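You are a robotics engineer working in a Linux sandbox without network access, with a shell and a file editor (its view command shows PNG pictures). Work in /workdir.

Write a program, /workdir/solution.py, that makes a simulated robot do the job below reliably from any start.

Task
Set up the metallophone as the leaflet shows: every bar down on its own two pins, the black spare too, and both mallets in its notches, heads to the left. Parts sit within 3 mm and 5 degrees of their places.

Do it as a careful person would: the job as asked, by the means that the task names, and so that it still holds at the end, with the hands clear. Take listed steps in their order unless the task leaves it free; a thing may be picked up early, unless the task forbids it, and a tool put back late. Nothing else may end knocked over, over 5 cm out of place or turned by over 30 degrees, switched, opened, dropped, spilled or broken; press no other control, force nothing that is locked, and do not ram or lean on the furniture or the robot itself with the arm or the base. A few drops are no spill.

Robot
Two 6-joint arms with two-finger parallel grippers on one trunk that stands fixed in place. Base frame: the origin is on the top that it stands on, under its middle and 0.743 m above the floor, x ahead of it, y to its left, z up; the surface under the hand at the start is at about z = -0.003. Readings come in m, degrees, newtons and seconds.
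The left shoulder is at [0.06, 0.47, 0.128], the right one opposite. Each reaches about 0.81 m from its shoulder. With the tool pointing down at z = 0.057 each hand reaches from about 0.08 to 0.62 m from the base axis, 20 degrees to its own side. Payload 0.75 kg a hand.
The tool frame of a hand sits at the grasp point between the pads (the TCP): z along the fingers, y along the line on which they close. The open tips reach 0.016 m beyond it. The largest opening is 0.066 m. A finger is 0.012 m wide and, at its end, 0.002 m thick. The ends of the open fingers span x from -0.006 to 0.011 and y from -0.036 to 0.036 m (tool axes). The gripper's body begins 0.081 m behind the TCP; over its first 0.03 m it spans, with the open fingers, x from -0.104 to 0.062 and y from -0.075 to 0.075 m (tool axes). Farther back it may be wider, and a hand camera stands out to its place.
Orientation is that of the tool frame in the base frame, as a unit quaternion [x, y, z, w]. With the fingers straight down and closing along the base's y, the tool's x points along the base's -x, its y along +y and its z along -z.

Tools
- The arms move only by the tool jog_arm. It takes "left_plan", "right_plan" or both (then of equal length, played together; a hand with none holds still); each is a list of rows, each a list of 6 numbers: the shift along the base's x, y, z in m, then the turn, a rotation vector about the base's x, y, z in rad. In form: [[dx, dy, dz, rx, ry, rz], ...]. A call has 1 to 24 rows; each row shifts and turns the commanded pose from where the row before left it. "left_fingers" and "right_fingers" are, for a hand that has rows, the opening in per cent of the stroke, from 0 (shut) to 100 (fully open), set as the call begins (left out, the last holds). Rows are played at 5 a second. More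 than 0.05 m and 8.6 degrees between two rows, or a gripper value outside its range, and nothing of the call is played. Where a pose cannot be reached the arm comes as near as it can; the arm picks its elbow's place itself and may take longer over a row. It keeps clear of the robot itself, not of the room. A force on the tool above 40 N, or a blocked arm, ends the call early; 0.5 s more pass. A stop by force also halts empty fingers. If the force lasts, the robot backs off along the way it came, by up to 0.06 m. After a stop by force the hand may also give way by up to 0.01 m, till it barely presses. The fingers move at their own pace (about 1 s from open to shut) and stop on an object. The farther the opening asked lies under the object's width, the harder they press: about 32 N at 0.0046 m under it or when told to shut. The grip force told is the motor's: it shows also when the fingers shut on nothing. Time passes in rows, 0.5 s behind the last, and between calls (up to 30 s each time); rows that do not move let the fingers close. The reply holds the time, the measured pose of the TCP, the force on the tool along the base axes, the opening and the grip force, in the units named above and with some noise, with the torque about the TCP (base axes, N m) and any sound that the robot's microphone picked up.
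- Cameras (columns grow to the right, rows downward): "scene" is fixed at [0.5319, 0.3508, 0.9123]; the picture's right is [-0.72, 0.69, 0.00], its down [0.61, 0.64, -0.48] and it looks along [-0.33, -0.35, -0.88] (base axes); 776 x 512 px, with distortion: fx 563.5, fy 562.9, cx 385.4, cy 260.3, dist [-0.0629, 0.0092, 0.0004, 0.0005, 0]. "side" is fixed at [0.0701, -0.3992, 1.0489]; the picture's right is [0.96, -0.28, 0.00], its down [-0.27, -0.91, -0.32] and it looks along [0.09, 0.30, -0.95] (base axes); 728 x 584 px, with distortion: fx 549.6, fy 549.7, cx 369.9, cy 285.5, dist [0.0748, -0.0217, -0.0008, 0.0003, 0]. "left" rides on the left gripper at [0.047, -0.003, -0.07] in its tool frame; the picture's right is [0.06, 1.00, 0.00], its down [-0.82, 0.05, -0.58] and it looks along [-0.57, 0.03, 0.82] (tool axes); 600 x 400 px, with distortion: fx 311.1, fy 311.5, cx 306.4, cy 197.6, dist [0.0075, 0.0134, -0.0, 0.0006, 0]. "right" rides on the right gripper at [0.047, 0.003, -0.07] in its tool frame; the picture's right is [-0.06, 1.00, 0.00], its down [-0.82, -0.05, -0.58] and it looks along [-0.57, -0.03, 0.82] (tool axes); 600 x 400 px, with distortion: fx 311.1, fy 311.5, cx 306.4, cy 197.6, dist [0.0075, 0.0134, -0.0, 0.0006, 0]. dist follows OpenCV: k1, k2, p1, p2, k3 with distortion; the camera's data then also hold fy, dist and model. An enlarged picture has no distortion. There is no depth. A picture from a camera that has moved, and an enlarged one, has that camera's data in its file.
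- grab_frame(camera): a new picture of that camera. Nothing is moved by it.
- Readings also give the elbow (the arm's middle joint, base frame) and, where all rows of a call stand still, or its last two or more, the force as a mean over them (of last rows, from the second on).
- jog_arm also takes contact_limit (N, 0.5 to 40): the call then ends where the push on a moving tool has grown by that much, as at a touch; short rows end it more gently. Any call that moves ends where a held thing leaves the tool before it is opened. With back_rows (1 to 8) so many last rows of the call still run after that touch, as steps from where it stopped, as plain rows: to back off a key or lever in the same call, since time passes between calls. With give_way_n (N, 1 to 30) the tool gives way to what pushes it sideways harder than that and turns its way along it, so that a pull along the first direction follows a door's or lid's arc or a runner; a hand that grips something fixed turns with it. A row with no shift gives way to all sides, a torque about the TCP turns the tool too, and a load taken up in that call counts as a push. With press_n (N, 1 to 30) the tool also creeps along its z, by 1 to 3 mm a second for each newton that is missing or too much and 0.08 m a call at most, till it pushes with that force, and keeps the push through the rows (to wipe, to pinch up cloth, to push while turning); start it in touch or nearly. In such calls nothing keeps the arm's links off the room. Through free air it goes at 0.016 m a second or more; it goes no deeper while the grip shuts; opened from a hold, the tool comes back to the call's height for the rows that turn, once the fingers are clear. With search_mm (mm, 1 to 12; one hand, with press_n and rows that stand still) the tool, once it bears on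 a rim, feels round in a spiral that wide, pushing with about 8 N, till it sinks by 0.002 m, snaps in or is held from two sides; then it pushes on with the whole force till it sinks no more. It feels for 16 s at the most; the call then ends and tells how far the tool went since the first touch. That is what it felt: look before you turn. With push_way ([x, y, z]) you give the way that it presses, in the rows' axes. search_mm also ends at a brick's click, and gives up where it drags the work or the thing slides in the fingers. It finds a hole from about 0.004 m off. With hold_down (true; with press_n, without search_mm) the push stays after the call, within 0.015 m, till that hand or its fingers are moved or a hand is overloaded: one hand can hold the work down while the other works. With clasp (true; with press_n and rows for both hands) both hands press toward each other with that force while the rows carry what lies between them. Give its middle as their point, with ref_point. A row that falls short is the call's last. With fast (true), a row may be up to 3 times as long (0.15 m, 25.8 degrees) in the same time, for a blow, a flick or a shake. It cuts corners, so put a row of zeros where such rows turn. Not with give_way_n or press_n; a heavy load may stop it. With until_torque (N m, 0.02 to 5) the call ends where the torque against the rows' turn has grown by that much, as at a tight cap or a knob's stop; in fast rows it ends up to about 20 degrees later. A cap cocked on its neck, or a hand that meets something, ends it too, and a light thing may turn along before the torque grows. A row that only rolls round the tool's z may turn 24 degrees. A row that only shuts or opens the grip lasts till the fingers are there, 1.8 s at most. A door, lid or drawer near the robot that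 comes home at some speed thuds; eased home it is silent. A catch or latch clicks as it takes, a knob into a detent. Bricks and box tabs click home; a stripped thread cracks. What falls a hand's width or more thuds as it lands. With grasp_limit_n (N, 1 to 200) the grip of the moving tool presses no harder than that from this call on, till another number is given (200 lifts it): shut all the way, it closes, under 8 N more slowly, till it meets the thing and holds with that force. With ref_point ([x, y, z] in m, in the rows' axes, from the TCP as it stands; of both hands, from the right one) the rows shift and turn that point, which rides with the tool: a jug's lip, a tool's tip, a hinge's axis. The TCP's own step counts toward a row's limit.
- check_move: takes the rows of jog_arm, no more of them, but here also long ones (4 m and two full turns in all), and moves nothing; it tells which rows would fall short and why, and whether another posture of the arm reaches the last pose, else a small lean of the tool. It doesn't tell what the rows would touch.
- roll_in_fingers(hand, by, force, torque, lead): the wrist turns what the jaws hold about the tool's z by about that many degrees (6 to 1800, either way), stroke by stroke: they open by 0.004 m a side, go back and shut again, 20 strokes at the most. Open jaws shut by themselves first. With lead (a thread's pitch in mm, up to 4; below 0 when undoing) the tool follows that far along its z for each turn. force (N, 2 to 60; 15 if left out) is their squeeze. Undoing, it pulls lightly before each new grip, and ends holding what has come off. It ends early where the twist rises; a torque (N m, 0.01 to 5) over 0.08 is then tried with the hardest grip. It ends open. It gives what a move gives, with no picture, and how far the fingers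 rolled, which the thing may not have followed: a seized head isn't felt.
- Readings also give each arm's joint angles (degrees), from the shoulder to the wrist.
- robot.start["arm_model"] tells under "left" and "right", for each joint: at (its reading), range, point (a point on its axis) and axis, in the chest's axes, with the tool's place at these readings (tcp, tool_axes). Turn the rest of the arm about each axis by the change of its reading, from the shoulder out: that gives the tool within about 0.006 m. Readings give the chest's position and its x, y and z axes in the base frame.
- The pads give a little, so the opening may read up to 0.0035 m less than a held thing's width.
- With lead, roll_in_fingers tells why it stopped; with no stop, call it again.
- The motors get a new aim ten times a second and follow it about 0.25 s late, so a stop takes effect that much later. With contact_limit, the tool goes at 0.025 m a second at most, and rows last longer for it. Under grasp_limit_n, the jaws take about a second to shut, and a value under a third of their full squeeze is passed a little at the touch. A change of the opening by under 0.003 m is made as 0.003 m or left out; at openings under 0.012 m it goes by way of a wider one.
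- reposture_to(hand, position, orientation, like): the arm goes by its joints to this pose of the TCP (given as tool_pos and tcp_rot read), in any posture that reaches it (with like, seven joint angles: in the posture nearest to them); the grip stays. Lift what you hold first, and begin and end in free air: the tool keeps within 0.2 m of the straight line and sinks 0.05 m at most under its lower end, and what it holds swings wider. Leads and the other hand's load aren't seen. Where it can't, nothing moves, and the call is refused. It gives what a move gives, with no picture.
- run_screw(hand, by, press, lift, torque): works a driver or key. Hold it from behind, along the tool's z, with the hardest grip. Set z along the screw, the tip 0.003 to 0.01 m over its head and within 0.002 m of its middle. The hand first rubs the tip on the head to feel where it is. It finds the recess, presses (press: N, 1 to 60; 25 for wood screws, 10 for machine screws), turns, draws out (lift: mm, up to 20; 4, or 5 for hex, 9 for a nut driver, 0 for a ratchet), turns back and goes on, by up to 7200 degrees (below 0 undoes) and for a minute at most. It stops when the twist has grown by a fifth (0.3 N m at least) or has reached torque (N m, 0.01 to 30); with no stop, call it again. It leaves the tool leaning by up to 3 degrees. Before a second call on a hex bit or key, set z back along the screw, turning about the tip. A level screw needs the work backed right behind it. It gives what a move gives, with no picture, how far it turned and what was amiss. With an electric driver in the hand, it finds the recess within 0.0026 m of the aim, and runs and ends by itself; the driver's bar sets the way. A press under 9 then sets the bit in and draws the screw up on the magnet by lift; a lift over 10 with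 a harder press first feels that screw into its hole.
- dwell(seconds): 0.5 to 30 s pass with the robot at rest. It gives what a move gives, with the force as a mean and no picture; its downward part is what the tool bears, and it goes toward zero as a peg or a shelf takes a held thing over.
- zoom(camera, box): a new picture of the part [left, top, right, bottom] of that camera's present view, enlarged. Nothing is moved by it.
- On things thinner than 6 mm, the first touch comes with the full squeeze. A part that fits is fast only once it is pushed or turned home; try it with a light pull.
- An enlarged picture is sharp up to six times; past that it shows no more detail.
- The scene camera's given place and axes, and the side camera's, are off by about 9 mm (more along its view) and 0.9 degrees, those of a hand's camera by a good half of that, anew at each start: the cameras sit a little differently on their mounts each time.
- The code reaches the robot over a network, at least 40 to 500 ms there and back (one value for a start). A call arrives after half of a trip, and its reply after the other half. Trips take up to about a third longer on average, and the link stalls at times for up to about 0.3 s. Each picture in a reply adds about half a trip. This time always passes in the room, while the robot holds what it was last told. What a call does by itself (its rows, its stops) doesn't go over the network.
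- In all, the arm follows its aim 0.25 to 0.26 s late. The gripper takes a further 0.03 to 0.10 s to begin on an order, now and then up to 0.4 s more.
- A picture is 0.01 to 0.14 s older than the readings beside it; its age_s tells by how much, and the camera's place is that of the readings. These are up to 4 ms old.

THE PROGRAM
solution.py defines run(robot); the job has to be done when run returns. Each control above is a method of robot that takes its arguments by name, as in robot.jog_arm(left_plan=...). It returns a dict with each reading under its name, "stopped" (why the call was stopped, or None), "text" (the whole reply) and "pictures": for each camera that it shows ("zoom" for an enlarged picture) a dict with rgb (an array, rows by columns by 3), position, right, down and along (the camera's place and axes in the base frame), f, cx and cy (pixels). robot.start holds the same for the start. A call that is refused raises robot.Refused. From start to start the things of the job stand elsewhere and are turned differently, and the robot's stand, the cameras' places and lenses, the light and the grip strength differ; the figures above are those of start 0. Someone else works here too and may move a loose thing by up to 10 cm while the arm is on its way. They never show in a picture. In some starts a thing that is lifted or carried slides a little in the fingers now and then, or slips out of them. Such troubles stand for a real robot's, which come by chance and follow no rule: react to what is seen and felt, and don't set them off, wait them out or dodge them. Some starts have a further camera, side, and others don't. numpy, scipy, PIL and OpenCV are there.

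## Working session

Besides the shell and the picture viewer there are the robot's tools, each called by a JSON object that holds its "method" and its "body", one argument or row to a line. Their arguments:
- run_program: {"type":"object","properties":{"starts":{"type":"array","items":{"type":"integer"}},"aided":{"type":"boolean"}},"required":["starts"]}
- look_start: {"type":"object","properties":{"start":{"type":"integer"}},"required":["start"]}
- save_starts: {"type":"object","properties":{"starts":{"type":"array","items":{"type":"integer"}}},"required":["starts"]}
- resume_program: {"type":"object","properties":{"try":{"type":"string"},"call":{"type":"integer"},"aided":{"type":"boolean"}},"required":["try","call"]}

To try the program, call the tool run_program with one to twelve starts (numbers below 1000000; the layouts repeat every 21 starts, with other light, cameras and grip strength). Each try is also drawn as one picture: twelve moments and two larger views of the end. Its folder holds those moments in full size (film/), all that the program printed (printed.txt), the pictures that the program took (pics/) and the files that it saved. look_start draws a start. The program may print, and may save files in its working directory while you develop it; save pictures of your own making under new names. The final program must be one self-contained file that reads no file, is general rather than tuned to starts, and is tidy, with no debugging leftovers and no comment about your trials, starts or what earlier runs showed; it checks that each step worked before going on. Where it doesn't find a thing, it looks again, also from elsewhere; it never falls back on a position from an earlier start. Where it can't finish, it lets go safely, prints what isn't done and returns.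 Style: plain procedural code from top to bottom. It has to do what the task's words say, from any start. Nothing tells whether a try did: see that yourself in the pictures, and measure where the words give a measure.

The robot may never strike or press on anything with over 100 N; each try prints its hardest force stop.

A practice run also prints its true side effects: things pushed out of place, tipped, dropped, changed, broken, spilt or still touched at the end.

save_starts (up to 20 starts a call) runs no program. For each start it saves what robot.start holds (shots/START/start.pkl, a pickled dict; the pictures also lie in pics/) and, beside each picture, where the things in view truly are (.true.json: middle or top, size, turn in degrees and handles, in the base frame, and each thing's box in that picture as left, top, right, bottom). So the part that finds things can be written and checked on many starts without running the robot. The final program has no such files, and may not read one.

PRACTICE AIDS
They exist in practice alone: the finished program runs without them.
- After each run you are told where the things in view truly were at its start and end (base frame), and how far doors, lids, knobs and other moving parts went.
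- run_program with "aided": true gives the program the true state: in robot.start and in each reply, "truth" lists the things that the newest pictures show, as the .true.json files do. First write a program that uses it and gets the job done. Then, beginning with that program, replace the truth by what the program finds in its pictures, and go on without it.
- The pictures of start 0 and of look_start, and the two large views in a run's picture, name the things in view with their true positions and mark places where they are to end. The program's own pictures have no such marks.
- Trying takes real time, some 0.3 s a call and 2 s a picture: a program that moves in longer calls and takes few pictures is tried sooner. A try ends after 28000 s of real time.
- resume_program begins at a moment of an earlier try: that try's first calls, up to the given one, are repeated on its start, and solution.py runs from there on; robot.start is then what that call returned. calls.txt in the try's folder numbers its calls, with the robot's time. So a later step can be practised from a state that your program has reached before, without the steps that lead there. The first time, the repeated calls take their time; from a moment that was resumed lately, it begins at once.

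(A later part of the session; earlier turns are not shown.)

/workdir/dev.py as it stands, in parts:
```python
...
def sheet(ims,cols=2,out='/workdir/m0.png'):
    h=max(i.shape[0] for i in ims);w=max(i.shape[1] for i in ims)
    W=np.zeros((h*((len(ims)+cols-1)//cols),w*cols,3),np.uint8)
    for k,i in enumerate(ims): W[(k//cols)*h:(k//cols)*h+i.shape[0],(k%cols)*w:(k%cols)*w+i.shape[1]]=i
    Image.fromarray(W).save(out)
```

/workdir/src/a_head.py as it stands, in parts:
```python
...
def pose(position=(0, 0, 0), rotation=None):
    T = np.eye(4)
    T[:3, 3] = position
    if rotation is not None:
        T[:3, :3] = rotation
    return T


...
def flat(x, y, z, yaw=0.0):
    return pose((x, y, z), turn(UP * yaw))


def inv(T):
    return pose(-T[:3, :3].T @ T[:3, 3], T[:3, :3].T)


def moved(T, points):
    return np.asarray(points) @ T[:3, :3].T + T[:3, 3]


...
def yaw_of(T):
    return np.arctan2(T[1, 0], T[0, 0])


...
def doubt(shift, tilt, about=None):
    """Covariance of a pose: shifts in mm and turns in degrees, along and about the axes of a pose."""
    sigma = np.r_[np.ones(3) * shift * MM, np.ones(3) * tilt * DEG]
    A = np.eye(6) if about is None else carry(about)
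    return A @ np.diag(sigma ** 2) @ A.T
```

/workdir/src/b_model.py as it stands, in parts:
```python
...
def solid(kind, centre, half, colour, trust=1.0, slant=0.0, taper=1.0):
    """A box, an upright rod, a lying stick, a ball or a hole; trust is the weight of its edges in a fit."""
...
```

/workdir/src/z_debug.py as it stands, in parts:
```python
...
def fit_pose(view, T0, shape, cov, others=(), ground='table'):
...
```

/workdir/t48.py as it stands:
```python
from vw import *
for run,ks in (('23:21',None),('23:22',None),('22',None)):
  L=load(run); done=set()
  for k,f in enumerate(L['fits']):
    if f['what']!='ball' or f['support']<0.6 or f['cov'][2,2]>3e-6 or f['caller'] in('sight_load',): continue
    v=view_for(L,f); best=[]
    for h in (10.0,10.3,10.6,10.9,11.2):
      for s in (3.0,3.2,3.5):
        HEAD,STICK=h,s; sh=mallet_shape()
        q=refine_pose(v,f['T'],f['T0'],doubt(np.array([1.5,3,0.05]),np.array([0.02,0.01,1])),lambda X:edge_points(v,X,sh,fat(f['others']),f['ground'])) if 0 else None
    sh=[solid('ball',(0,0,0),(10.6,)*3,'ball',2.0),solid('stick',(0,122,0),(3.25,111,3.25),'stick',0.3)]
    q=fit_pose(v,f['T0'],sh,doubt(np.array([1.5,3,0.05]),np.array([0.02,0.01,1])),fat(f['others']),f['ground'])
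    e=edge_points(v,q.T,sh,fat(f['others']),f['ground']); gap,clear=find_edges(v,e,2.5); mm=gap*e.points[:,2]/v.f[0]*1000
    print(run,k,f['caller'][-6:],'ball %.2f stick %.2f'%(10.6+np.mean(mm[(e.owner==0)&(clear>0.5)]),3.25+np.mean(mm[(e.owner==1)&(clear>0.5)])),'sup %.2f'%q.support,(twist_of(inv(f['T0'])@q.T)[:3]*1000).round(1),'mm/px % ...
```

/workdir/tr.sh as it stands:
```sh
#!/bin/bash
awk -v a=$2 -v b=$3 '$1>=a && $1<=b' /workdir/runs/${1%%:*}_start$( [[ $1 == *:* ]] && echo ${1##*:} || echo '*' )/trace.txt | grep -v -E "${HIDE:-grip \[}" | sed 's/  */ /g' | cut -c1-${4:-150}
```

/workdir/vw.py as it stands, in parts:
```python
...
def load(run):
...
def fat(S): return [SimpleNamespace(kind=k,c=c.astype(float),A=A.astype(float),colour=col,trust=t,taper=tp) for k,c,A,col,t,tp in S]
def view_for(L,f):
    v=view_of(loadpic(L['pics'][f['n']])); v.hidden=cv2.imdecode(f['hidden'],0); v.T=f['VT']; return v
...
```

```bash
cd /workdir && ls runs/023_start21/film; python3 -c "
from PIL import Image
import glob
for f in sorted(glob.glob('runs/023_start21/film/*')): print(f, Image.open(f).size)
print(Image.open('runs/023_start21/film.png').size)"; ls runs/023_start21/pics | tail -5; python3 t48.py
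```

```text
00_0s.png
01_59s.png
02_102s.png
03_176s.png
04_251s.png
05_400s.png
06_554s.png
07_808s.png
08_948s.png
09_1168s.png
10_1370s.png
11_1647s.png
runs/023_start21/film/00_0s.png (640, 400)
runs/023_start21/film/01_59s.png (640, 400)
runs/023_start21/film/02_102s.png (640, 400)
runs/023_start21/film/03_176s.png (640, 400)
runs/023_start21/film/04_251s.png (640, 400)
runs/023_start21/film/05_400s.png (640, 400)
runs/023_start21/film/06_554s.png (640, 400)
runs/023_start21/film/07_808s.png (640, 400)
runs/023_start21/film/08_948s.png (640, 400)
runs/023_start21/film/09_1168s.png (640, 400)
runs/023_start21/film/10_1370s.png (640, 400)
runs/023_start21/film/11_1647s.png (640, 400)
(1280, 1000)
743_right.png
745_right.json
745_right.png
747_right.json
747_right.png
23:21 337 uesses ball 10.51 stick 3.05 sup 0.98 [-0.3  4.4 -0. ] mm/px 0.78
23:21 359 uesses ball 10.52 stick 3.03 sup 0.95 [ 0.3  4.8 -0. ] mm/px 0.78
23:21 380 seated ball 10.60 stick 3.05 sup 1.00 [ 0.4  2.6 -0. ] mm/px 0.64
23:21 381 seated ball 10.60 stick 3.11 sup 1.00 [ 0.6  2.5 -0. ] mm/px 0.64
23:21 384 seated ball 10.66 stick 2.93 sup 0.98 [0.6 2.5 0. ] mm/px 0.70
23:21 385 seated ball 10.69 stick 2.99 sup 0.99 [ 0.8  2.4 -0. ] mm/px 0.69
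23:21 442 uesses ball 10.61 stick 3.06 sup 0.96 [-0.3  4.3 -0. ] mm/px 0.75
23:21 460 uesses ball 10.57 stick 3.02 sup 0.93 [ 0.3  3.8 -0. ] mm/px 0.75
23:21 466 uesses ball 10.49 stick 3.03 sup 0.95 [ 0.4  3.9 -0. ] mm/px 0.75
23:21 485 uesses ball 10.60 stick 3.08 sup 0.94 [ 1.5  2.4 -0. ] mm/px 0.75
23:21 491 uesses ball 10.62 stick 3.09 sup 0.97 [ 1.6  2.4 -0. ] mm/px 0.75
23:21 509 uesses ball 10.48 stick 3.05 sup 0.96 [ 1.5  3.3 -0. ] mm/px 0.75
23:21 515 uesses ball 10.68 stick 3.06 sup 0.93 [ 1.5  3.3 -0. ] mm/px 0.76
23:21 517 uesses ball 10.50 stick 3.06 sup 0.95 [ 0.4  4.5 -0. ] mm/px 0.75
23:21 518 seated ball 10.39 stick 3.01 sup 0.94 [ 0.1  2.2 -0. ] mm/px 0.75
23:22 288 uesses ball 10.61 stick 3.16 sup 0.92 [-0.3  3.3 -0. ] mm/px 0.59
23:22 334 uesses ball 10.72 stick 3.13 sup 0.98 [-0.8  1.4  0. ] mm/px 0.64
23:22 335 seated ball 10.69 stick 3.28 sup 0.98 [-0.3  2.   0. ] mm/px 0.65
23:22 355 seated ball 10.61 stick 2.65 sup 0.86 [-0.7  1.5 -0. ] mm/px 0.84
23:22 356 seated ball 10.64 stick 2.59 sup 0.87 [-0.7  0.5 -0. ] mm/px 0.84
23:22 358 seated ball 10.50 stick 2.88 sup 0.97 [-0.5  1.9 -0. ] mm/px 0.87
23:22 366 uesses ball 10.67 stick 3.23 sup 1.00 [-0.4  3.7 -0. ] mm/px 0.73
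23:22 367 seated ball 10.72 stick 3.15 sup 0.98 [0.2 0.9 0. ] mm/px 0.74
22 281 uesses ball 10.63 stick 3.00 sup 0.88 [1.5 0.6 0. ] mm/px 0.58
22 291 uesses ball 10.64 stick 3.10 sup 0.83 [1.5 0.6 0. ] mm/px 0.58
22 429 uesses ball 10.60 stick 3.02 sup 0.76 [ 0.7  1.6 -0. ] mm/px 0.66
22 454 uesses ball 10.71 stick 2.97 sup 0.81 [-0.4  2.3 -0. ] mm/px 0.66
22 481 review ball 10.68 stick 2.73 sup 0.82 [0.2 0.1 0. ] mm/px 0.68
22 482 review ball 10.75 stick 2.77 sup 0.78 [0.1 1.  0. ] mm/px 0.67
```

View /workdir/runs/023_start21/film.png

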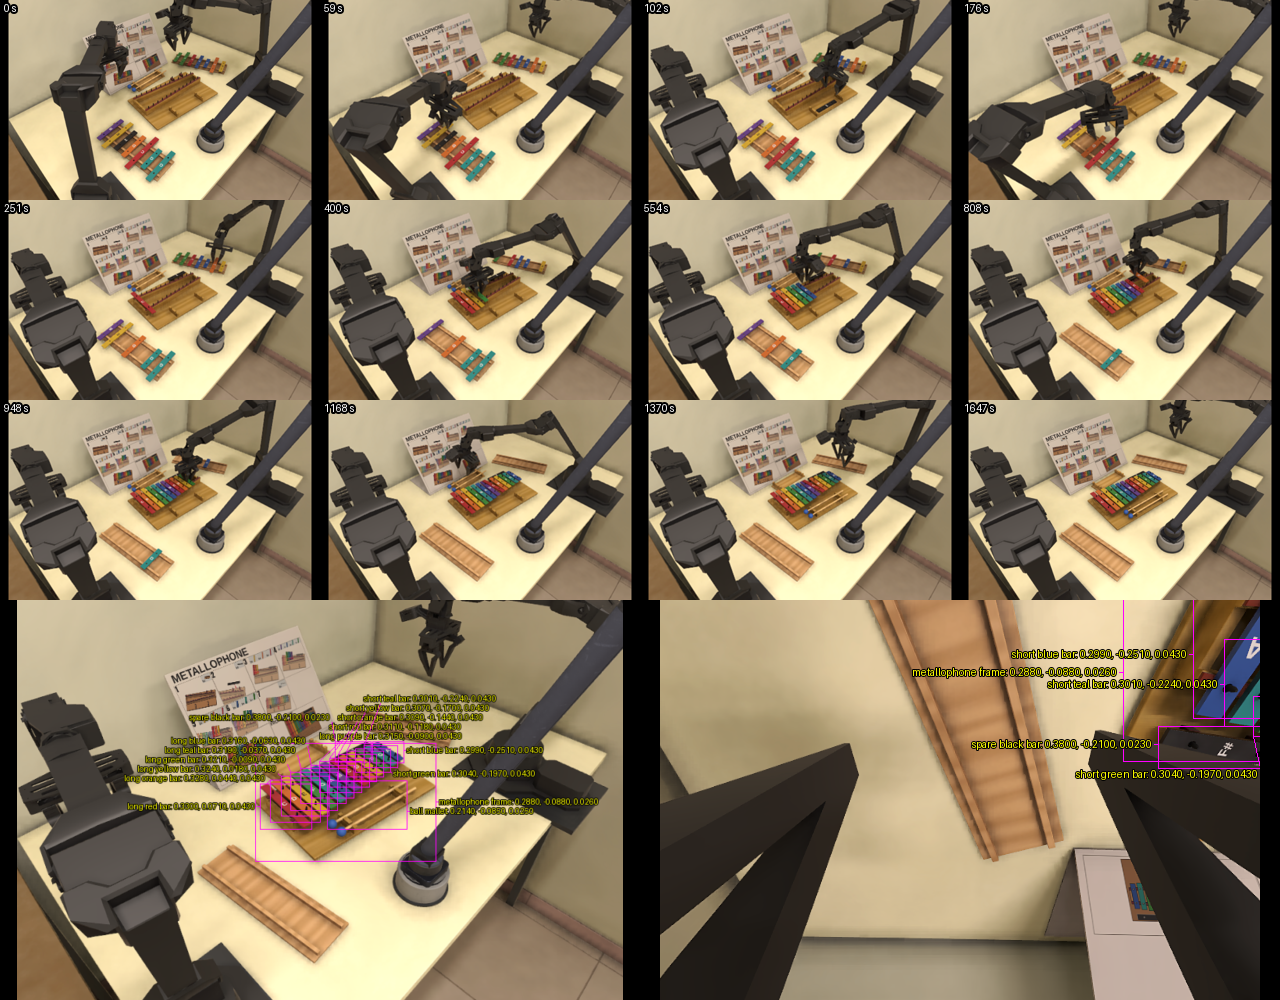

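```bash
cd /workdir && HIDE="spot" ./tr.sh 023:21 488 524 140
```

```text
 488 1197.5 fit#296 ball sup 0.91 n 54 off 1.7 [-0.4 0. -3.7] [ 2.7 0. -0.3] 1.0 0.7
 488 1197.5 grip [-0.7 80.4 -4.2] w 5.3
 488 1197.5 fit#297 frame sup 0.78 n 34 off 0.8 [-1.3 -0.1 -0.3] [-0.1 -0.1 0. ] 
 488 1197.5 misfit 1.96 [0.2 8.5]
 489 1201.3 go r [212.7 -40.3 39.7] left [-0.2 -0.1 2. ] [ 0.6 -0.4 0.1] w 5.3
 490 1201.3 fit#298 ball sup 0.91 n 53 off 2.2 [-1.1 0.4 -4.2] [ 3.1 0. -0.7] 1.0 0.7
 490 1201.3 grip [-0.7 79.8 -4.3] w 5.3
 490 1201.3 fit#299 frame sup 0.69 n 31 off 0.5 [-0.3 -0. -0.2] [-0.2 -0. 0.1] 
 490 1201.3 fit#300 frame sup 0.69 n 31 off 0.2 [-0.4 -0. -0.7] [-0.5 0. 0.1] 
 490 1201.3 misfit 0.99 [0.3 8. ]
 491 1205.9 go r [212.9 -40.9 56.8] left [-0.7 -1.3 -4.8] [ 0.2 0.7 -1.1] w 5.3
 492 1205.9 fit#301 ball sup 0.89 n 52 off 0.5 [-0.2 -1.1 -0.6] [ 0.4 0. -0.1] 1.0 0.6
 492 1205.9 grip [-0.7 80.9 -4.2] w 5.3
 492 1205.9 fit#302 frame sup 0.73 n 44 off 0.6 [1.7 0.3 0.2] [ 0.1 0.1 -0.1] 
 492 1205.9 slip_in False
 493 1211.0 down r [212.6 -41.7 51.1] left [-0.3 2.4 1.2] [-0.4 -0.2 0.5] w 5.3
 494 1211.0 fit#303 ball sup 0.89 n 51 off 0.6 [-0.6 -0.1 -0.3] [ 0.2 -0. -0.4] 1.0 0.6
 494 1211.0 grip [-0.6 81. -4.2] w 5.3
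 494 1211.0 fit#304 frame sup 0.79 n 50 off 1.0 [-0.7 -0.9 0.1] [-0.1 -0. 0.1] 
 494 1211.0 misfit 2.10 [12.3 14.6]
 495 1216.1 down r [212.5 -41.9 51.1] left [-0.1 0. -0.8] [ 0.2 0.1 -0.4] w 5.3
 496 1216.1 fit#305 ball sup 0.91 n 53 off 0.3 [ 0. -0.1 -0.1] [ 0. -0. -0.1] 1.0 0.7
 496 1216.1 grip [-0.7 81.2 -4.2] w 5.3
 496 1216.1 fit#306 frame sup 0.68 n 38 off 0.3 [ 0. -0. -0.1] [-0.1 -0. 0. ] 
 496 1216.1 fit#307 frame sup 0.69 n 39 off 0.1 [-0.1 -0. -0.3] [-0.2 -0. 0. ] 
 496 1216.1 misfit 0.93 [11. 10.8]
 497 1220.2 go r [212.6 -42.1 39.7] left [-1.3 1.4 1.7] [ 0.1 -0.1 0.4] w 5.3
 498 1220.2 fit#308 ball sup 0.89 n 44 off 2.0 [-1.1 0.3 -4. ] [ 2.9 0. -0.7] 1.0 0.6
 498 1220.2 grip [-0.7 80.7 -4.3] w 5.3
 498 1220.2 fit#309 frame sup 0.73 n 29 off 0.9 [-1.6 -0.3 -0.3] [-0.1 -0. 0.1] 
 498 1220.2 misfit 1.71 [0. 8.3]
 499 1224.1 go r [212.5 -42.5 39.4] left [0.3 0.6 2. ] [ 0.2 0. -0.2] w 5.3
 500 1224.1 fit#310 ball sup 0.88 n 42 off 1.9 [-0.4 0. -4.2] [ 3.1 0. -0.3] 1.0 0.6
 500 1224.1 grip [-0.7 80.5 -4.4] w 5.3
 500 1224.1 fit#311 frame sup 0.75 n 27 off 0.4 [ 0. -0.2 -0.2] [-0.2 -0. 0. ] 
 500 1224.1 misfit 0.93 [0.2 8.6]
 501 1228.3 go r [212.8 -42.3 56.6] left [ 1.9 -1.7 -4.5] [-0.2 0.3 -0.2] w 5.3
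 502 1228.3 fit#312 ball sup 0.91 n 48 off 0.6 [ 0. -0.9 -0.3] [-0.1 -0. -0.1] 1.0 0.7
 502 1228.3 grip [-0.9 81.4 -4. ] w 5.3
 502 1228.3 fit#313 frame sup 0.73 n 45 off 0.6 [ 1.6 0.6 -0.1] [ 0.1 0. -0.1] 
 502 1228.3 slip_in False
 503 1233.4 down r [212.6 -44.1 51. ] left [-2.1 2.3 0.9] [-0.1 -0. 0.1] w 5.3
 504 1233.4 fit#314 ball sup 0.92 n 46 off 0.3 [-0.2 0.1 0.2] [-0.2 -0. -0. ] 1.0 0.7
 504 1233.4 grip [-0.7 81.3 -3.9] w 5.3
 504 1233.4 fit#315 frame sup 0.71 n 44 off 1.1 [-0.4 -1. 0.3] [-0.1 -0.1 0.2] 
 504 1233.4 fit#316 frame sup 0.73 n 44 off 0.2 [-0.2 -1. 0.5] [-0. -0.2 0.3] 
 504 1233.4 misfit 1.75 [12.4 12.4]
 505 1238.8 down r [212.5 -43.9 51.1] left [0.4 0.8 0.1] [ 0.2 0.1 -0.3] w 5.3
 506 1238.8 fit#317 ball sup 0.93 n 49 off 0.3 [0.2 0.2 0. ] [-0.1 -0. 0. ] 1.0 0.8
 506 1238.8 grip [-0.9 81.2 -3.9] w 5.3
 506 1238.8 fit#318 frame sup 0.70 n 38 off 0.3 [-0.3 0. -0.1] [0. 0. 0.] 
 506 1238.8 fit#319 frame sup 0.70 n 38 off 0.0 [-0.4 -0. -0.2] [-0. 0. 0.] 
 506 1238.8 misfit 0.63 [12.2 11.9]
 507 1242.9 go r [212.7 -43.8 39.6] left [-0.7 0.6 1.5] [ 0.4 0.2 -0.2] w 5.3
 508 1242.9 fit#320 ball sup 0.82 n 33 off 2.0 [-1. 0.3 -3.9] [ 2.9 -0. -0.5] 0.9 0.6
 508 1242.9 fit#321 ball sup 0.87 n 35 off 1.3 [-1.2 -2.7 -4.8] [ 2.6 -0. -0.5] 0.9 0.7
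 508 1242.9 grip [-0.6 80.8 -4.1] w 5.3
 508 1242.9 fit#322 frame sup 0.74 n 25 off 0.9 [-1.4 -0.4 -0.4] [-0.2 0. -0. ] 
 508 1242.9 misfit 1.30 [0. 7.7]
 509 1247.0 go r [212.4 -44.1 39.3] left [-0.1 0.1 2.2] [ 0. 0.1 -0.1] w 5.3
 510 1247.0 fit#323 ball sup 0.82 n 31 off 1.6 [-0.3 0.1 -3.7] [ 2.7 0. -0.3] 0.9 0.6
 510 1247.0 fit#324 ball sup 0.89 n 36 off 0.8 [-0.5 -1.9 -4.2] [ 1.8 -0. -0.2] 0.9 0.8
 510 1247.0 grip [-0.4 82.6 -2.5] w 5.3
 510 1247.0 fit#325 frame sup 0.86 n 25 off 0.6 [-0.2 -0.4 -0.5] [-0.2 0. 0.1] 
 510 1247.0 misfit 1.57 [-1. 4.6]
 511 1251.4 go r [212.5 -44.6 57.5] left [ 1.4 -2. -2.6] [-0.3 -0.1 -0.3] w 5.3
 512 1251.4 fit#326 ball sup 0.93 n 41 off 0.4 [-0.2 0.6 0.1] [-0.3 -0. -0.2] 1.0 0.8
 512 1251.4 grip [-0.4 82. -2.1] w 5.3
 512 1251.4 fit#327 frame sup 0.74 n 47 off 0.8 [2.1 0.8 0.9] [ 0.3 -0.1 0. ] 
 512 1251.4 slip_in False
 513 1256.5 down r [212.4 -45.8 52.6] left [-1.2 2.6 -0.5] [-0.1 0.5 0.2] w 5.3
 514 1256.5 fit#328 ball sup 0.94 n 40 off 0.3 [-0.2 0.2 0.2] [-0.2 0. -0. ] 1.0 0.8
 514 1256.5 grip [-0.3 81.8 -2.1] w 5.3
 514 1256.5 fit#329 frame sup 0.76 n 44 off 0.9 [-0.5 -0.9 -0.1] [-0.1 -0. 0.1] 
 514 1256.5 misfit 1.87 [11.3 11.5]
 515 1261.5 down r [212.3 -45.5 52.6] left [-0. -0.3 0.1] [ 0.1 0.1 -0. ] w 5.3
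 516 1261.5 fit#330 ball sup 0.94 n 40 off 0.2 [-0. 0.1 0.1] [-0.1 0. -0. ] 1.0 0.8
 516 1261.5 grip [-0.4 81.7 -2. ] w 5.3
 516 1261.5 fit#331 frame sup 0.70 n 40 off 0.2 [0. 0.1 0.2] [ 0. 0. -0.] 
 516 1261.5 fit#332 frame sup 0.70 n 40 off 0.0 [-0. 0.1 0.2] [ 0. 0.1 -0.1] 
 516 1261.5 misfit 0.90 [11.7 11.6]
 517 1265.6 go r [212.4 -45.4 41.2] left [-0.4 1. 0.3] [0.4 0.2 0.2] w 5.3
 518 1265.6 fit#333 ball sup 0.88 n 30 off 0.8 [-0.4 0.1 -1.7] [ 1.2 0. -0.2] 0.9 0.8
 518 1265.6 grip [-0.3 81.6 -2. ] w 5.3
 518 1265.6 fit#334 frame sup 0.83 n 25 off 1.0 [-1.6 -0.5 -0.7] [-0.2 -0. 0.1] 
 518 1265.6 misfit 0.92 [0.2 3. ]
 519 1268.4 go r [212.1 -46.1 39.8] left [0.4 0.3 1.5] [ 0.1 0.1 -0. ] w 5.3
 519 1268.4 slip_in True
 519 1268.4 let_go
 521 1272.4 go r [212.9 -45.9 59.7] left [ 0.1 -1.4 0.3] [ 0.3 -0.1 -0.7] w 12.3
 522 1273.9 go r [213. -47.3 103.4] left [-0.5 0.4 -0.6] [0.2 0.1 0.3] w 12.3
 522 1273.9 inspect
 523 1276.6 travel r [ 202.5 -130. 103.8] left [2.7 1. 3.3] [ 0. 0. -0.2] w 65.7
 524 1276.6 fit#335 frame sup 0.70 n 207 off 3.8 [ 0.4 10.3 7.3] [ 1.8 1.1 -1. ] 
 524 1276.6 fit#336 frame sup 0.70 n 208 off 1.3 [ 0.4 10.3 7.3] [ 1.9 1.1 -1. ] 
 524 1276.6 misfit 0.92 [-0.3 2.2]
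 524 1276.6 fit#337 ball sup 0.84 n 40 off 2.0 [-0.6 1.2 -2. ] [1. 0. 0.1] 1.0 0.6
 524 1276.6 worth 0.90
 524 1276.6 misfit 1.55 [-1.4 1.4]
 524 1276.6 at [221.6 39.3 25.5] yaw 174.4 tilt 1.0 SEATED
 524 1276.6 advance ======== second mallet
 524 1276.6 plan right cost 1.7 way 1 place 104 open 27 lean 16 seat
 524 1276.6 inspect
```

```bash
cd /workdir && python3 vw.py 023:21 2 1.1 305+306 308+309 333+334 337+335
```

```text
(223, 223)
```

View /workdir/m0.png

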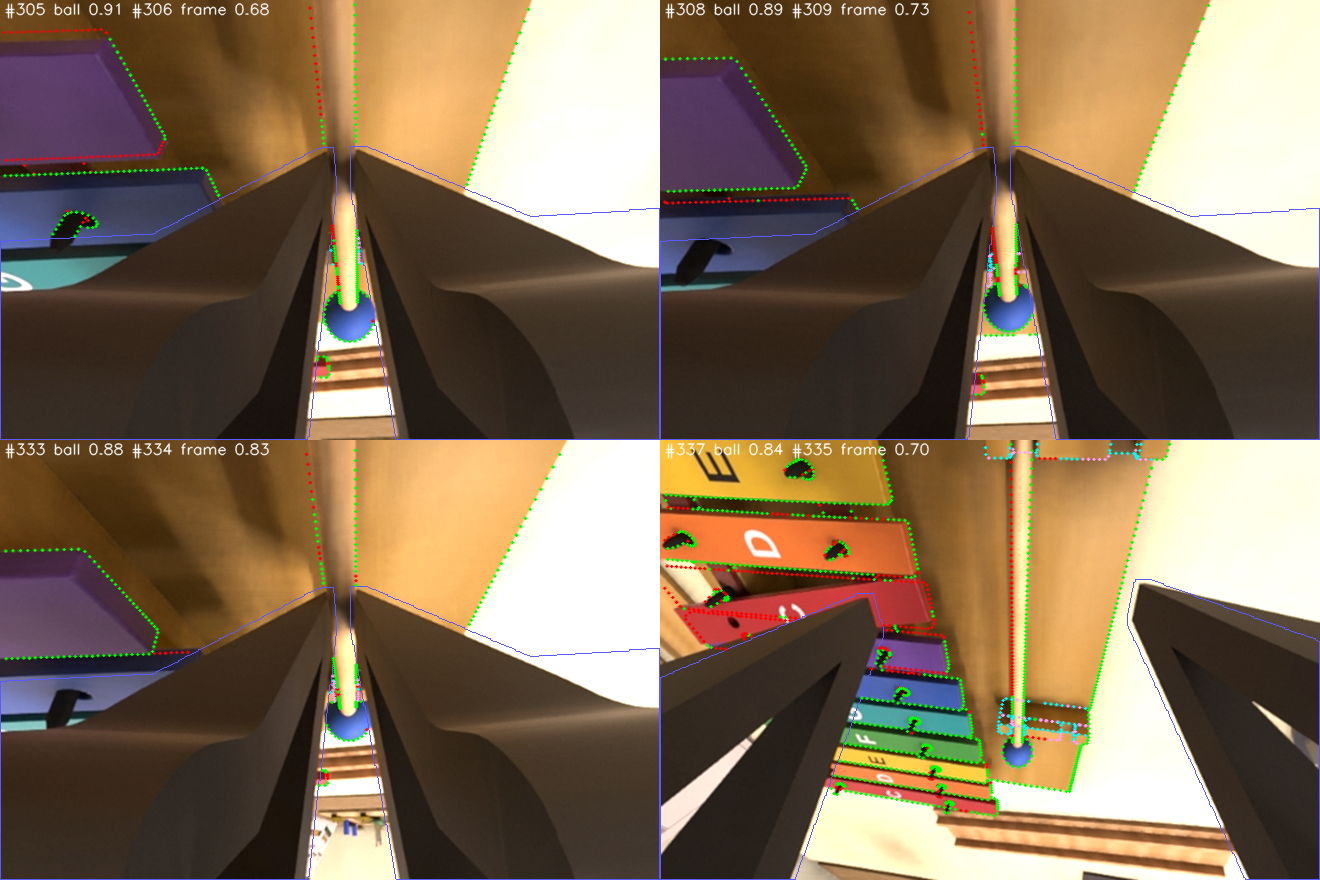

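```bash
cd /workdir && cat > t49.py <<'E'
from vw import *
import sys
def shape(h,s,tr): return [solid('ball',(0,0,0),(h,)*3,'ball',2.0),solid('stick',(0,122,0),(s,111,s),'stick',tr)]
for run in ('23:21','23:22','22','20','19'):
  L=load(run); F=L['fits']
  # frame pose in camera for each picture
  fr={}
  for f in F:
    if f['what']=='frame' and (f['n'] not in fr or f['support']>fr[f['n']]['support']+0.1): fr[f['n']]=f
  seen=set()
  for k,f in enumerate(F):
    if f['what']!='ball' or f['n'] not in fr or (f['n'],round(moved(inv(fr[f['n']]['T']),f['T'][:3,3])[1],2)) in seen or f['support']<0.6: continue
    seen.add((f['n'],round(moved(inv(fr[f['n']]['T']),f['T'][:3,3])[1],2))); v=view_for(L,f); C=inv(fr[f['n']]['T']); txt=''
    if f['caller']=='sight_load':
      for h,s in ((10.9,3.5),(10.75,3.1),(10.6,3.1)):
        q=fit_pose(v,f['T'],shape(h,s,0.15),doubt(np.array([0.7,6,2]),np.array([4,0.01,1]),pose((0,.07,0))),fat(f['others']),f['ground']); T=C@q.T
        K=moved(T,[(0,.035,0),(0,.195,0)])*1000
        txt+=' | x %.1f y %.1f %.1f z %.1f %.1f s%.2f'%(T[0,3]*1000+110,*(K[:,1]),*(K[:,2]-27.1),q.support)
      if K[:,2].min()>42: continue
    else:
      T=C@f['T']
      if abs(T[0,3]+.11)>.012: continue
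      T0=flat(*T[:2,3],.0271,yaw_of(T))
      q=fit_pose(v,inv(C)@T0,shape(10.6,3.1,.15),doubt(np.array([1.5,4,0.05]),np.array([0.02,0.01,1])),fat(f['others']),f['ground']); T=C@q.T
      K=moved(T,[(0,.035,0),(0,.195,0)])*1000
      txt=' ==== x %.1f y %.1f %.1f sup %.2f'%(T[0,3]*1000+110,*K[:,1],q.support)
    print(run,k,f['n'],f['caller'][-4:],txt)
E
python3 t49.py
```

```text
23:21 293 486 load  | x -0.3 y -73.5 -73.6 z 12.4 13.9 s0.91 | x 1.3 y -73.7 -74.2 z 12.9 13.0 s0.94 | x 3.0 y -73.7 -74.3 z 13.4 11.7 s0.94
23:21 296 488 load  | x 1.7 y -72.3 -71.9 z 0.4 8.7 s0.92 | x 3.5 y -72.5 -72.7 z 0.9 7.2 s0.95 | x 5.0 y -72.5 -72.7 z 1.4 6.4 s0.95
23:21 298 490 load  | x 0.4 y -72.3 -72.3 z 0.5 8.3 s0.90 | x 2.2 y -72.5 -73.0 z 1.0 7.0 s0.94 | x 4.0 y -72.5 -73.0 z 1.5 5.9 s0.94
23:21 301 492 load  | x -0.4 y -72.5 -75.0 z 10.0 19.2 s0.91 | x 1.5 y -72.7 -75.5 z 10.9 20.3 s0.95 | x 3.2 y -72.7 -75.5 z 11.5 19.4 s0.95
23:21 303 494 load  | x -2.3 y -72.5 -72.3 z 12.2 13.4 s0.92 | x -0.4 y -72.5 -72.3 z 13.3 15.5 s0.94 | x 1.4 y -72.5 -72.2 z 13.7 14.2 s0.94
23:21 305 496 load  | x -0.0 y -72.8 -74.1 z 11.0 9.6 s0.94 | x 1.9 y -72.8 -73.9 z 12.1 11.7 s0.94 | x 3.7 y -72.8 -73.9 z 12.5 10.8 s0.94
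23:21 308 498 load  | x -0.0 y -74.0 -73.3 z 0.1 8.5 s0.89 | x 1.0 y -74.1 -74.0 z 0.5 8.5 s0.96 | x 3.1 y -74.1 -74.0 z 1.0 6.9 s0.96
23:21 310 500 load  | x -0.4 y -72.5 -72.0 z 0.5 8.9 s0.88 | x -0.2 y -72.7 -72.6 z 0.8 9.2 s0.94 | x 2.4 y -72.7 -72.7 z 1.2 7.0 s0.94
23:21 312 502 load  | x -1.5 y -71.3 -71.4 z 10.2 18.8 s0.94 | x 1.6 y -71.3 -71.1 z 11.5 20.9 s0.95 | x 2.7 y -71.3 -71.1 z 11.8 20.1 s0.94
23:21 314 504 load  | x -0.4 y -73.8 -73.7 z 12.7 11.0 s0.92 | x 1.0 y -73.8 -73.6 z 13.6 13.0 s0.91 | x 2.6 y -73.8 -73.6 z 13.9 12.2 s0.91
23:21 317 506 load  | x 0.3 y -72.6 -73.1 z 12.6 11.0 s0.92 | x 2.5 y -72.6 -72.9 z 13.6 13.3 s0.94 | x 4.1 y -72.6 -72.9 z 13.9 12.1 s0.94
23:21 320 508 load  | x -1.2 y -72.8 -72.8 z -0.2 8.4 s0.84 | x -0.8 y -72.9 -73.6 z -0.1 7.3 s0.90 | x 2.4 y -72.9 -73.6 z 0.6 6.4 s0.91
23:21 323 510 load  | x -2.9 y -72.6 -72.1 z -0.2 9.2 s0.82 | x -0.1 y -72.7 -72.7 z 0.6 9.0 s0.89 | x 1.3 y -72.7 -72.8 z 0.6 6.4 s0.90
23:21 326 512 load  | x 0.5 y -71.4 -72.2 z 11.9 16.2 s0.94 | x 2.1 y -71.5 -72.4 z 12.5 17.0 s0.90 | x 4.4 y -71.5 -72.4 z 13.0 16.2 s0.91
23:21 328 514 load  | x -0.5 y -73.5 -73.3 z 11.8 10.8 s0.96 | x 1.4 y -73.6 -73.7 z 12.4 11.1 s0.88 | x 3.1 y -73.6 -73.8 z 12.7 10.5 s0.89
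23:21 330 516 load  | x 2.6 y -72.8 -72.7 z 12.2 10.3 s0.96 | x 4.2 y -72.7 -72.3 z 12.9 11.8 s0.82 | x 5.7 y -72.9 -73.2 z 13.1 10.7 s0.91
23:21 333 518 load  | x -1.8 y -73.1 -72.3 z -0.1 2.4 s0.90 | x 1.2 y -73.1 -72.9 z 0.9 3.8 s0.89 | x -0.4 y -73.1 -72.9 z 0.7 3.9 s0.89
23:21 337 524 sses  ==== x 3.8 y -72.3 -72.0 sup 0.99
23:21 349 539 load  | x 0.7 y -106.4 -106.1 z 11.6 11.1 s0.94 | x 2.8 y -106.6 -106.8 z 12.2 10.4 s0.91 | x 4.7 y -106.6 -106.8 z 12.6 9.2 s0.91
23:21 351 541 load  | x -0.3 y -104.1 -104.2 z 12.5 12.4 s0.93 | x 1.8 y -104.2 -104.9 z 13.1 11.9 s0.90 | x 3.6 y -104.2 -104.8 z 13.6 10.9 s0.89
23:21 354 543 load  | x -0.3 y -104.5 -104.2 z 0.5 -0.2 s0.96 | x 1.7 y -104.6 -104.8 z 1.4 0.5 s0.95 | x 3.6 y -104.6 -104.8 z 1.8 -0.7 s0.95
23:21 359 549 sses  ==== x 4.2 y -104.3 -104.0 sup 0.97
23:21 380 552 ated  ==== x 3.8 y -72.4 -72.3 sup 1.00
23:21 381 552 ated  ==== x 3.8 y -104.6 -104.5 sup 1.00
23:21 384 553 ated  ==== x 4.1 y -72.3 -72.1 sup 1.00
23:21 385 553 ated  ==== x 4.0 y -104.5 -104.4 sup 1.00
23:21 442 606 sses  ==== x 3.8 y -72.4 -72.2 sup 0.91
23:21 446 606 part  ==== x 3.9 y -104.6 -104.3 sup 0.87
23:21 451 619 load  | x -2.5 y -73.2 -72.8 z 12.5 13.5 s0.83 | x -0.9 y -73.4 -73.7 z 13.0 11.7 s0.76 | x 0.4 y -73.4 -73.7 z 13.6 10.5 s0.73
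23:21 453 621 load  | x 1.0 y -72.6 -72.5 z 13.7 13.8 s0.87 | x 2.4 y -72.8 -73.3 z 14.3 12.3 s0.76 | x 3.6 y -72.8 -73.3 z 14.8 11.1 s0.76
23:21 455 623 load  | x 0.8 y -73.2 -73.2 z 0.2 0.3 s0.83 | x 2.4 y -73.4 -74.0 z 0.9 -0.7 s0.74 | x 3.7 y -73.4 -74.0 z 1.4 -2.2 s0.75
23:21 460 629 sses  ==== x 3.2 y -73.1 -73.1 sup 0.92
23:21 464 629 part  ==== x 3.7 y -104.6 -104.3 sup 0.87
23:21 466 631 sses  ==== x 3.3 y -73.1 -73.1 sup 0.92
23:21 470 631 part  ==== x 3.8 y -104.6 -104.3 sup 0.86
23:21 476 646 load  | x -0.6 y -72.4 -71.9 z 14.2 15.2 s0.77 | x 1.2 y -72.6 -72.7 z 14.8 13.2 s0.77 | x 2.4 y -72.6 -72.7 z 15.4 12.0 s0.77
23:21 480 648 load  | x 0.3 y -73.9 -73.9 z -0.3 1.7 s0.80 | x 2.1 y -74.1 -74.7 z 0.4 -0.3 s0.77 | x 3.4 y -74.1 -74.7 z 0.9 -1.6 s0.78
23:21 485 654 sses  ==== x 1.8 y -74.0 -73.1 sup 0.92
23:21 489 654 part  ==== x 3.8 y -104.6 -104.4 sup 0.80
23:21 491 656 sses  ==== x 1.8 y -74.1 -73.1 sup 0.92
23:21 495 656 part  ==== x 3.8 y -104.7 -104.4 sup 0.86
23:21 500 669 load  | x -2.6 y -72.8 -71.5 z 13.7 14.9 s0.90 | x -1.2 y -73.0 -72.3 z 14.3 13.5 s0.83 | x 0.1 y -73.0 -72.3 z 14.8 12.2 s0.84
23:21 502 671 load  | x -0.1 y -73.5 -74.5 z 11.3 12.4 s0.90 | x 1.6 y -73.8 -75.4 z 12.0 10.7 s0.84 | x 2.4 y -73.8 -75.4 z 12.4 9.8 s0.84
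23:21 504 673 load  | x -0.8 y -72.9 -72.3 z 13.3 13.7 s0.90 | x 0.8 y -73.1 -73.2 z 13.9 12.0 s0.83 | x 1.9 y -73.1 -73.2 z 14.4 10.8 s0.84
23:21 506 675 load  | x 1.2 y -74.0 -74.2 z 1.2 0.5 s0.91 | x 2.6 y -74.2 -75.1 z 1.8 -1.1 s0.86 | x 3.9 y -74.2 -75.0 z 2.3 -2.3 s0.86
23:21 509 681 sses  ==== x 2.7 y -74.1 -73.6 sup 0.92
23:21 513 681 part  ==== x 3.9 y -104.6 -104.4 sup 0.80
23:21 515 683 sses  ==== x 2.8 y -74.1 -73.5 sup 0.91
23:21 517 685 sses  ==== x 3.9 y -104.5 -104.2 sup 0.95
23:21 518 685 ated  ==== x 2.8 y -73.8 -73.4 sup 0.96
23:22 281 469 load  | x 2.5 y -72.1 -72.5 z 3.9 2.4 s0.97 | x 4.2 y -72.2 -73.2 z 4.6 1.3 s0.94 | x 5.8 y -72.2 -73.2 z 5.2 -0.2 s0.94
23:22 283 471 load  | x 0.8 y -71.7 -71.6 z 10.8 9.6 s0.98 | x 2.5 y -71.6 -71.1 z 11.9 10.2 s0.93 | x 4.0 y -71.6 -71.1 z 12.5 9.0 s0.94
23:22 285 473 load  | x 1.2 y -72.1 -72.5 z -0.3 3.0 s0.95 | x 2.9 y -72.2 -73.2 z 0.4 2.0 s0.93 | x 4.5 y -72.2 -73.3 z 1.1 0.6 s0.92
23:22 288 479 sses  ==== x 2.8 y -72.5 -72.9 sup 0.99
23:22 296 500 load  | x 1.1 y -104.7 -101.9 z 0.8 4.4 s0.96 | x 3.1 y -104.6 -102.5 z 1.7 4.4 s0.96 | x 5.0 y -104.4 -102.8 z 2.4 3.1 s0.97
23:22 298 502 load  | x -1.5 y -102.6 -101.8 z 7.3 8.5 s0.96 | x 0.7 y -102.4 -102.3 z 8.2 8.4 s0.98 | x 2.6 y -102.3 -102.8 z 8.8 6.8 s0.98
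23:22 300 504 load  | x 0.2 y -104.0 -103.3 z 12.0 11.4 s0.96 | x 2.2 y -103.9 -104.1 z 12.8 10.8 s0.99 | x 4.2 y -103.7 -104.3 z 13.4 9.7 s0.99
23:22 302 506 load  | x 1.3 y -105.0 -104.4 z 0.5 5.8 s0.96 | x 3.3 y -104.6 -103.7 z 1.4 5.8 s0.96 | x 5.2 y -104.5 -104.1 z 2.0 4.4 s0.98
23:22 304 508 load  | x 0.3 y -104.3 -103.0 z -0.1 8.1 s0.96 | x 2.4 y -104.0 -102.1 z 1.0 9.0 s0.97 | x 4.3 y -103.8 -102.4 z 1.7 8.0 s0.98
23:22 306 510 load  | x -1.4 y -102.9 -101.6 z 11.0 19.2 s0.96 | x 0.7 y -102.5 -100.5 z 11.9 19.4 s0.96 | x 2.7 y -102.4 -100.8 z 12.6 18.2 s0.96
23:22 310 514 load  | x -0.4 y -104.3 -103.5 z 10.4 11.4 s0.96 | x 1.7 y -103.9 -102.4 z 11.3 11.9 s0.97 | x 3.8 y -103.8 -102.7 z 11.8 10.6 s0.97
23:22 312 516 load  | x 0.4 y -104.7 -101.2 z 0.4 11.1 s0.91 | x 2.5 y -104.6 -102.1 z 1.1 10.3 s0.97 | x 4.5 y -104.4 -102.3 z 1.8 9.5 s0.97
23:22 314 518 load  | x -0.3 y -104.8 -101.5 z 0.6 12.5 s0.91 | x 1.6 y -104.6 -101.4 z 1.3 12.4 s0.95 | x 3.6 y -104.5 -101.7 z 1.9 11.3 s0.96
23:22 316 520 load  | x -1.0 y -104.3 -99.2 z 8.9 20.3 s0.92 | x 1.1 y -104.3 -100.0 z 9.5 19.6 s0.95 | x 3.2 y -104.1 -100.2 z 10.1 18.6 s0.96
23:22 329 550 load  | x 0.4 y -104.9 -104.8 z 10.7 11.7 s0.98 | x 2.1 y -104.9 -106.2 z 11.1 9.4 s0.88 | x 3.8 y -104.8 -106.6 z 11.8 8.0 s0.90
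23:22 331 552 load  | x -1.1 y -104.0 -104.4 z 0.6 1.0 s0.97 | x 0.4 y -104.1 -105.6 z 1.1 -0.9 s0.88 | x 2.1 y -104.0 -106.0 z 1.7 -2.3 s0.89
23:22 334 558 sses  ==== x 1.0 y -103.4 -103.6 sup 1.00
23:22 335 558 ated  ==== x 3.1 y -72.5 -72.7 sup 0.99
23:22 355 561 ated  ==== x 3.2 y -72.2 -72.5 sup 0.94
23:22 356 561 ated  ==== x 0.9 y -103.1 -103.4 sup 0.94
23:22 358 562 ated  ==== x 3.1 y -72.3 -72.3 sup 0.95
23:22 366 578 sses  ==== x 3.2 y -72.4 -72.5 sup 1.00
23:22 367 578 ated  ==== x 1.0 y -103.3 -103.4 sup 0.99
22 267 506 load  | x 0.3 y -75.1 -75.3 z 11.2 12.0 s0.91 | x 2.2 y -74.6 -75.0 z 12.0 10.0 s0.90 | x 3.4 y -74.5 -75.3 z 12.6 8.6 s0.90
22 272 508 load  | x -0.8 y -73.4 -73.0 z 14.0 13.6 s0.92 | x 0.9 y -73.0 -72.6 z 14.7 11.6 s0.90 | x 2.2 y -72.9 -73.0 z 15.3 10.2 s0.91
22 277 510 load  | x 0.8 y -73.5 -73.3 z 1.4 -3.4 s0.96 | x 2.4 y -73.2 -73.0 z 1.9 -6.0 s0.88 | x 3.7 y -73.0 -73.4 z 2.4 -7.4 s0.88
22 281 516 sses  ==== x 0.3 y -74.3 -74.3 sup 0.91
22 291 518 sses  ==== x 0.3 y -74.2 -74.2 sup 0.90
22 349 593 load  | x -0.4 y -103.6 -103.3 z 12.6 12.9 s0.91 | x 1.3 y -103.7 -105.1 z 13.5 12.4 s0.84 | x 3.1 y -103.1 -103.5 z 13.7 8.7 s0.89
22 353 595 load  | x 1.0 y -104.4 -104.9 z 12.5 12.1 s0.99 | x 2.8 y -104.0 -104.5 z 13.2 11.2 s0.90 | x 4.5 y -103.9 -104.8 z 13.8 9.8 s0.90
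22 412 673 load  | x 0.5 y -103.2 -101.8 z 12.5 16.8 s0.93 | x 3.1 y -103.2 -104.1 z 13.5 15.9 s0.87 | x 4.8 y -102.6 -102.2 z 13.8 12.5 s0.88
22 415 675 load  | x -0.9 y -102.7 -102.6 z 13.5 14.9 s0.96 | x 1.3 y -102.4 -102.6 z 14.0 12.0 s0.90 | x 3.1 y -102.3 -102.9 z 14.6 10.6 s0.89
22 418 677 load  | x 0.1 y -103.6 -103.5 z 11.6 12.2 s0.93 | x 2.3 y -103.3 -103.4 z 12.1 9.8 s0.88 | x 4.1 y -103.5 -106.0 z 13.0 10.2 s0.86
22 422 679 load  | x 1.2 y -103.7 -104.1 z 13.4 15.0 s0.97 | x 3.5 y -103.3 -103.6 z 14.3 14.8 s0.90 | x 5.3 y -103.3 -104.8 z 15.0 14.7 s0.88
22 425 681 load  | x -1.3 y -103.6 -105.1 z -0.7 -4.1 s0.92 | x 0.3 y -103.2 -103.8 z 0.6 -0.8 s0.96 | x 1.6 y -103.1 -103.9 z 1.0 -1.4 s0.97
22 429 687 sses  ==== x 1.2 y -104.9 -105.0 sup 0.85
22 430 687 sses  ==== x 1.1 y -104.9 -105.0 sup 0.85
22 442 698 load  | x -0.1 y -102.7 -102.5 z 13.7 12.9 s0.96 | x 1.9 y -102.4 -102.2 z 14.4 11.4 s0.90 | x 3.7 y -102.2 -102.6 z 15.0 9.9 s0.90
22 445 700 load  | x 0.3 y -103.5 -102.8 z 11.0 10.7 s0.96 | x 2.2 y -103.1 -102.5 z 11.7 9.3 s0.90 | x 4.0 y -103.0 -102.8 z 12.3 7.8 s0.90
22 447 702 load  | x -0.7 y -104.2 -103.7 z 12.8 14.0 s0.98 | x 1.3 y -104.0 -103.8 z 13.1 10.2 s0.85 | x 3.1 y -104.0 -105.4 z 14.3 11.9 s0.89
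22 450 704 load  | x -0.1 y -104.0 -103.7 z 1.2 1.1 s0.96 | x 1.5 y -103.7 -103.4 z 1.7 -0.5 s0.88 | x 3.4 y -103.5 -103.8 z 2.4 -2.0 s0.89
22 454 710 sses  ==== x 1.9 y -104.0 -104.9 sup 0.86
22 481 713 view  ==== x 0.4 y -74.0 -73.4 sup 0.86
22 482 713 view  ==== x 2.1 y -104.1 -105.0 sup 0.90
```

```bash
cd /workdir && ls; grep -l -i "leaflet" *.py | head; ls runs/003_start3/pics | head -40; ls runs/004_start9/pics | head -40
```

```text
ba.py
build.py
camfix18.npy
dev.py
ds.py
ed.py
err12.pkl
exp1.py
exp2.py
explib.py
m0.png
m1.png
mont.py
o1.txt
o2.txt
old
pics
runs
shots
sm.sh
solution.py
src
start0
t1.py
t10.py
t11.py
t12.py
t13.py
t14.py
t15.py
t16.py
t17.py
t18.py
t19.py
t2.py
t20.py
t21.py
t22.py
t23.py
t24.py
t25.py
t3.py
t30.py
t31.py
t32.py
t33.py
t34.py
t35.py
t36.py
t37.py
t38.py
t4.py
t40.py
t41.py
t42.py
t43.py
t44.py
t45.py
t46.py
t47.py
t48.py
t49.py
t5.py
t6.py
t7.py
t8.py
t9.py
tab.py
tr.sh
tri.py
truecams.pkl
vw.py
solution.py
t10.py
t11.py
t12.py
t13.py
t14.py
t18.py
t42.py
001_zoom.png
003_zoom.png
005_zoom.png
008_zoom.png
000_side.png
```

```bash
cd /workdir && cat exp1.py | head -60; ls runs/003_start3 runs/004_start9 runs/005_start6 | head -80; python3 -c "
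from PIL import Image
import glob
for f in sorted(glob.glob('runs/003_start3/pics/*.png')): print(f, Image.open(f).size)"
```

```text
import pickle
LOG=[]
def down(yaw): return turn(UP*yaw)@np.diag([-1.,1,-1])
def send(arm,aim,n,tag,hold=0,**kw):
    Ts=[tool_at(arm,arm.aim+(aim-arm.aim)*k/n)[0] for k in range(n+1)]
    rows=[step_between(a,b).tolist() for a,b in zip(Ts,Ts[1:])]+[[0.]*6]*hold
    r=arm.robot.jog_arm(**{arm.name+'_plan':rows},**kw)
    note_readings(arm,r); arm.aim=aim
    LOG.append(dict(tag=tag,h=arm.name,aim=aim.copy(),q=arm.joints.copy(),r=r,read=arm.read))
    return r
def run(robot):
    arms={h:make_arm(robot,h) for h in ('left','right')}
    L,R=arms['left'],arms['right']
    send(R,solve_joints(R,pose((0.3,-0.5,0.2),down(0)),R.joints),14,'park')
    q0=solve_joints(L,pose((0.26,0.03,0.15),down(0)),L.joints)
    send(L,q0,8,'go',6)
    def cart(d,n,tag,hold=5,**kw):
        send(L,solve_joints(L,shifted(tool_at(L,L.aim)[0],np.array(d)*MM),L.aim),n,tag,hold,**kw)
    cart((0,0,-40),10,'pre')
    for j in (0,3,4,5):
        for sg,n in ((1,7),(-1,9),(1,7)):
            for k in range(n):
                d=np.zeros(6); d[j]=sg*0.15*DEG*(1.5 if j in (0,5) else 1)
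                send(L,L.aim+d,2,f'j{j}',4)
    pickle.dump(LOG,open('log.pkl','wb'))
runs/003_start3:
calls.txt
film.png
pics
printed.txt
solution.py

runs/004_start9:
pics

runs/005_start6:
calls.txt
film.png
log.pkl
printed.txt
solution.py
runs/003_start3/pics/001_zoom.png (776, 513)
runs/003_start3/pics/003_zoom.png (776, 513)
runs/003_start3/pics/005_zoom.png (776, 513)
runs/003_start3/pics/008_zoom.png (600, 396)
```

```bash
cd /workdir && python3 - <<'E'
from dev import *
ims=[np.array(Image.open(f).convert('RGB')) for f in sorted(glob.glob('runs/003_start3/pics/*.png'))]
sheet(ims,2)
E
cat runs/003_start3/solution.py | head -40; ls pics | head -30
```

```text
import numpy as np, cv2
def run(robot):
    r=robot.zoom(camera='scene', box=[410,80,640,310])
    print(r['text']); print({k:v for k,v in r['pictures']['zoom'].items() if k!='rgb'}, r['pictures']['zoom']['rgb'].shape)
    r=robot.zoom(camera='scene', box=[440,100,540,200])
    r=robot.zoom(camera='scene', box=[440,190,540,290])
    r=robot.zoom(camera='scene', box=[520,140,620,240])
    r=robot.zoom(camera='scene', box=[260,220,430,410])
    r=robot.grab_frame(camera='right')
    print(r['text'])
    r=robot.jog_arm(right_plan=[[0,0,0.02,0,0,0]]*2)
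    print(r['text']); print(r.keys()); print(r['pictures'].keys())
    r=robot.zoom(camera='right', box=[200,100,400,300])
    print(r['text']); print({k:v for k,v in r['pictures']['zoom'].items() if k!='rgb'}, r['pictures']['zoom']['rgb'].shape)
    print(dir(robot))
```

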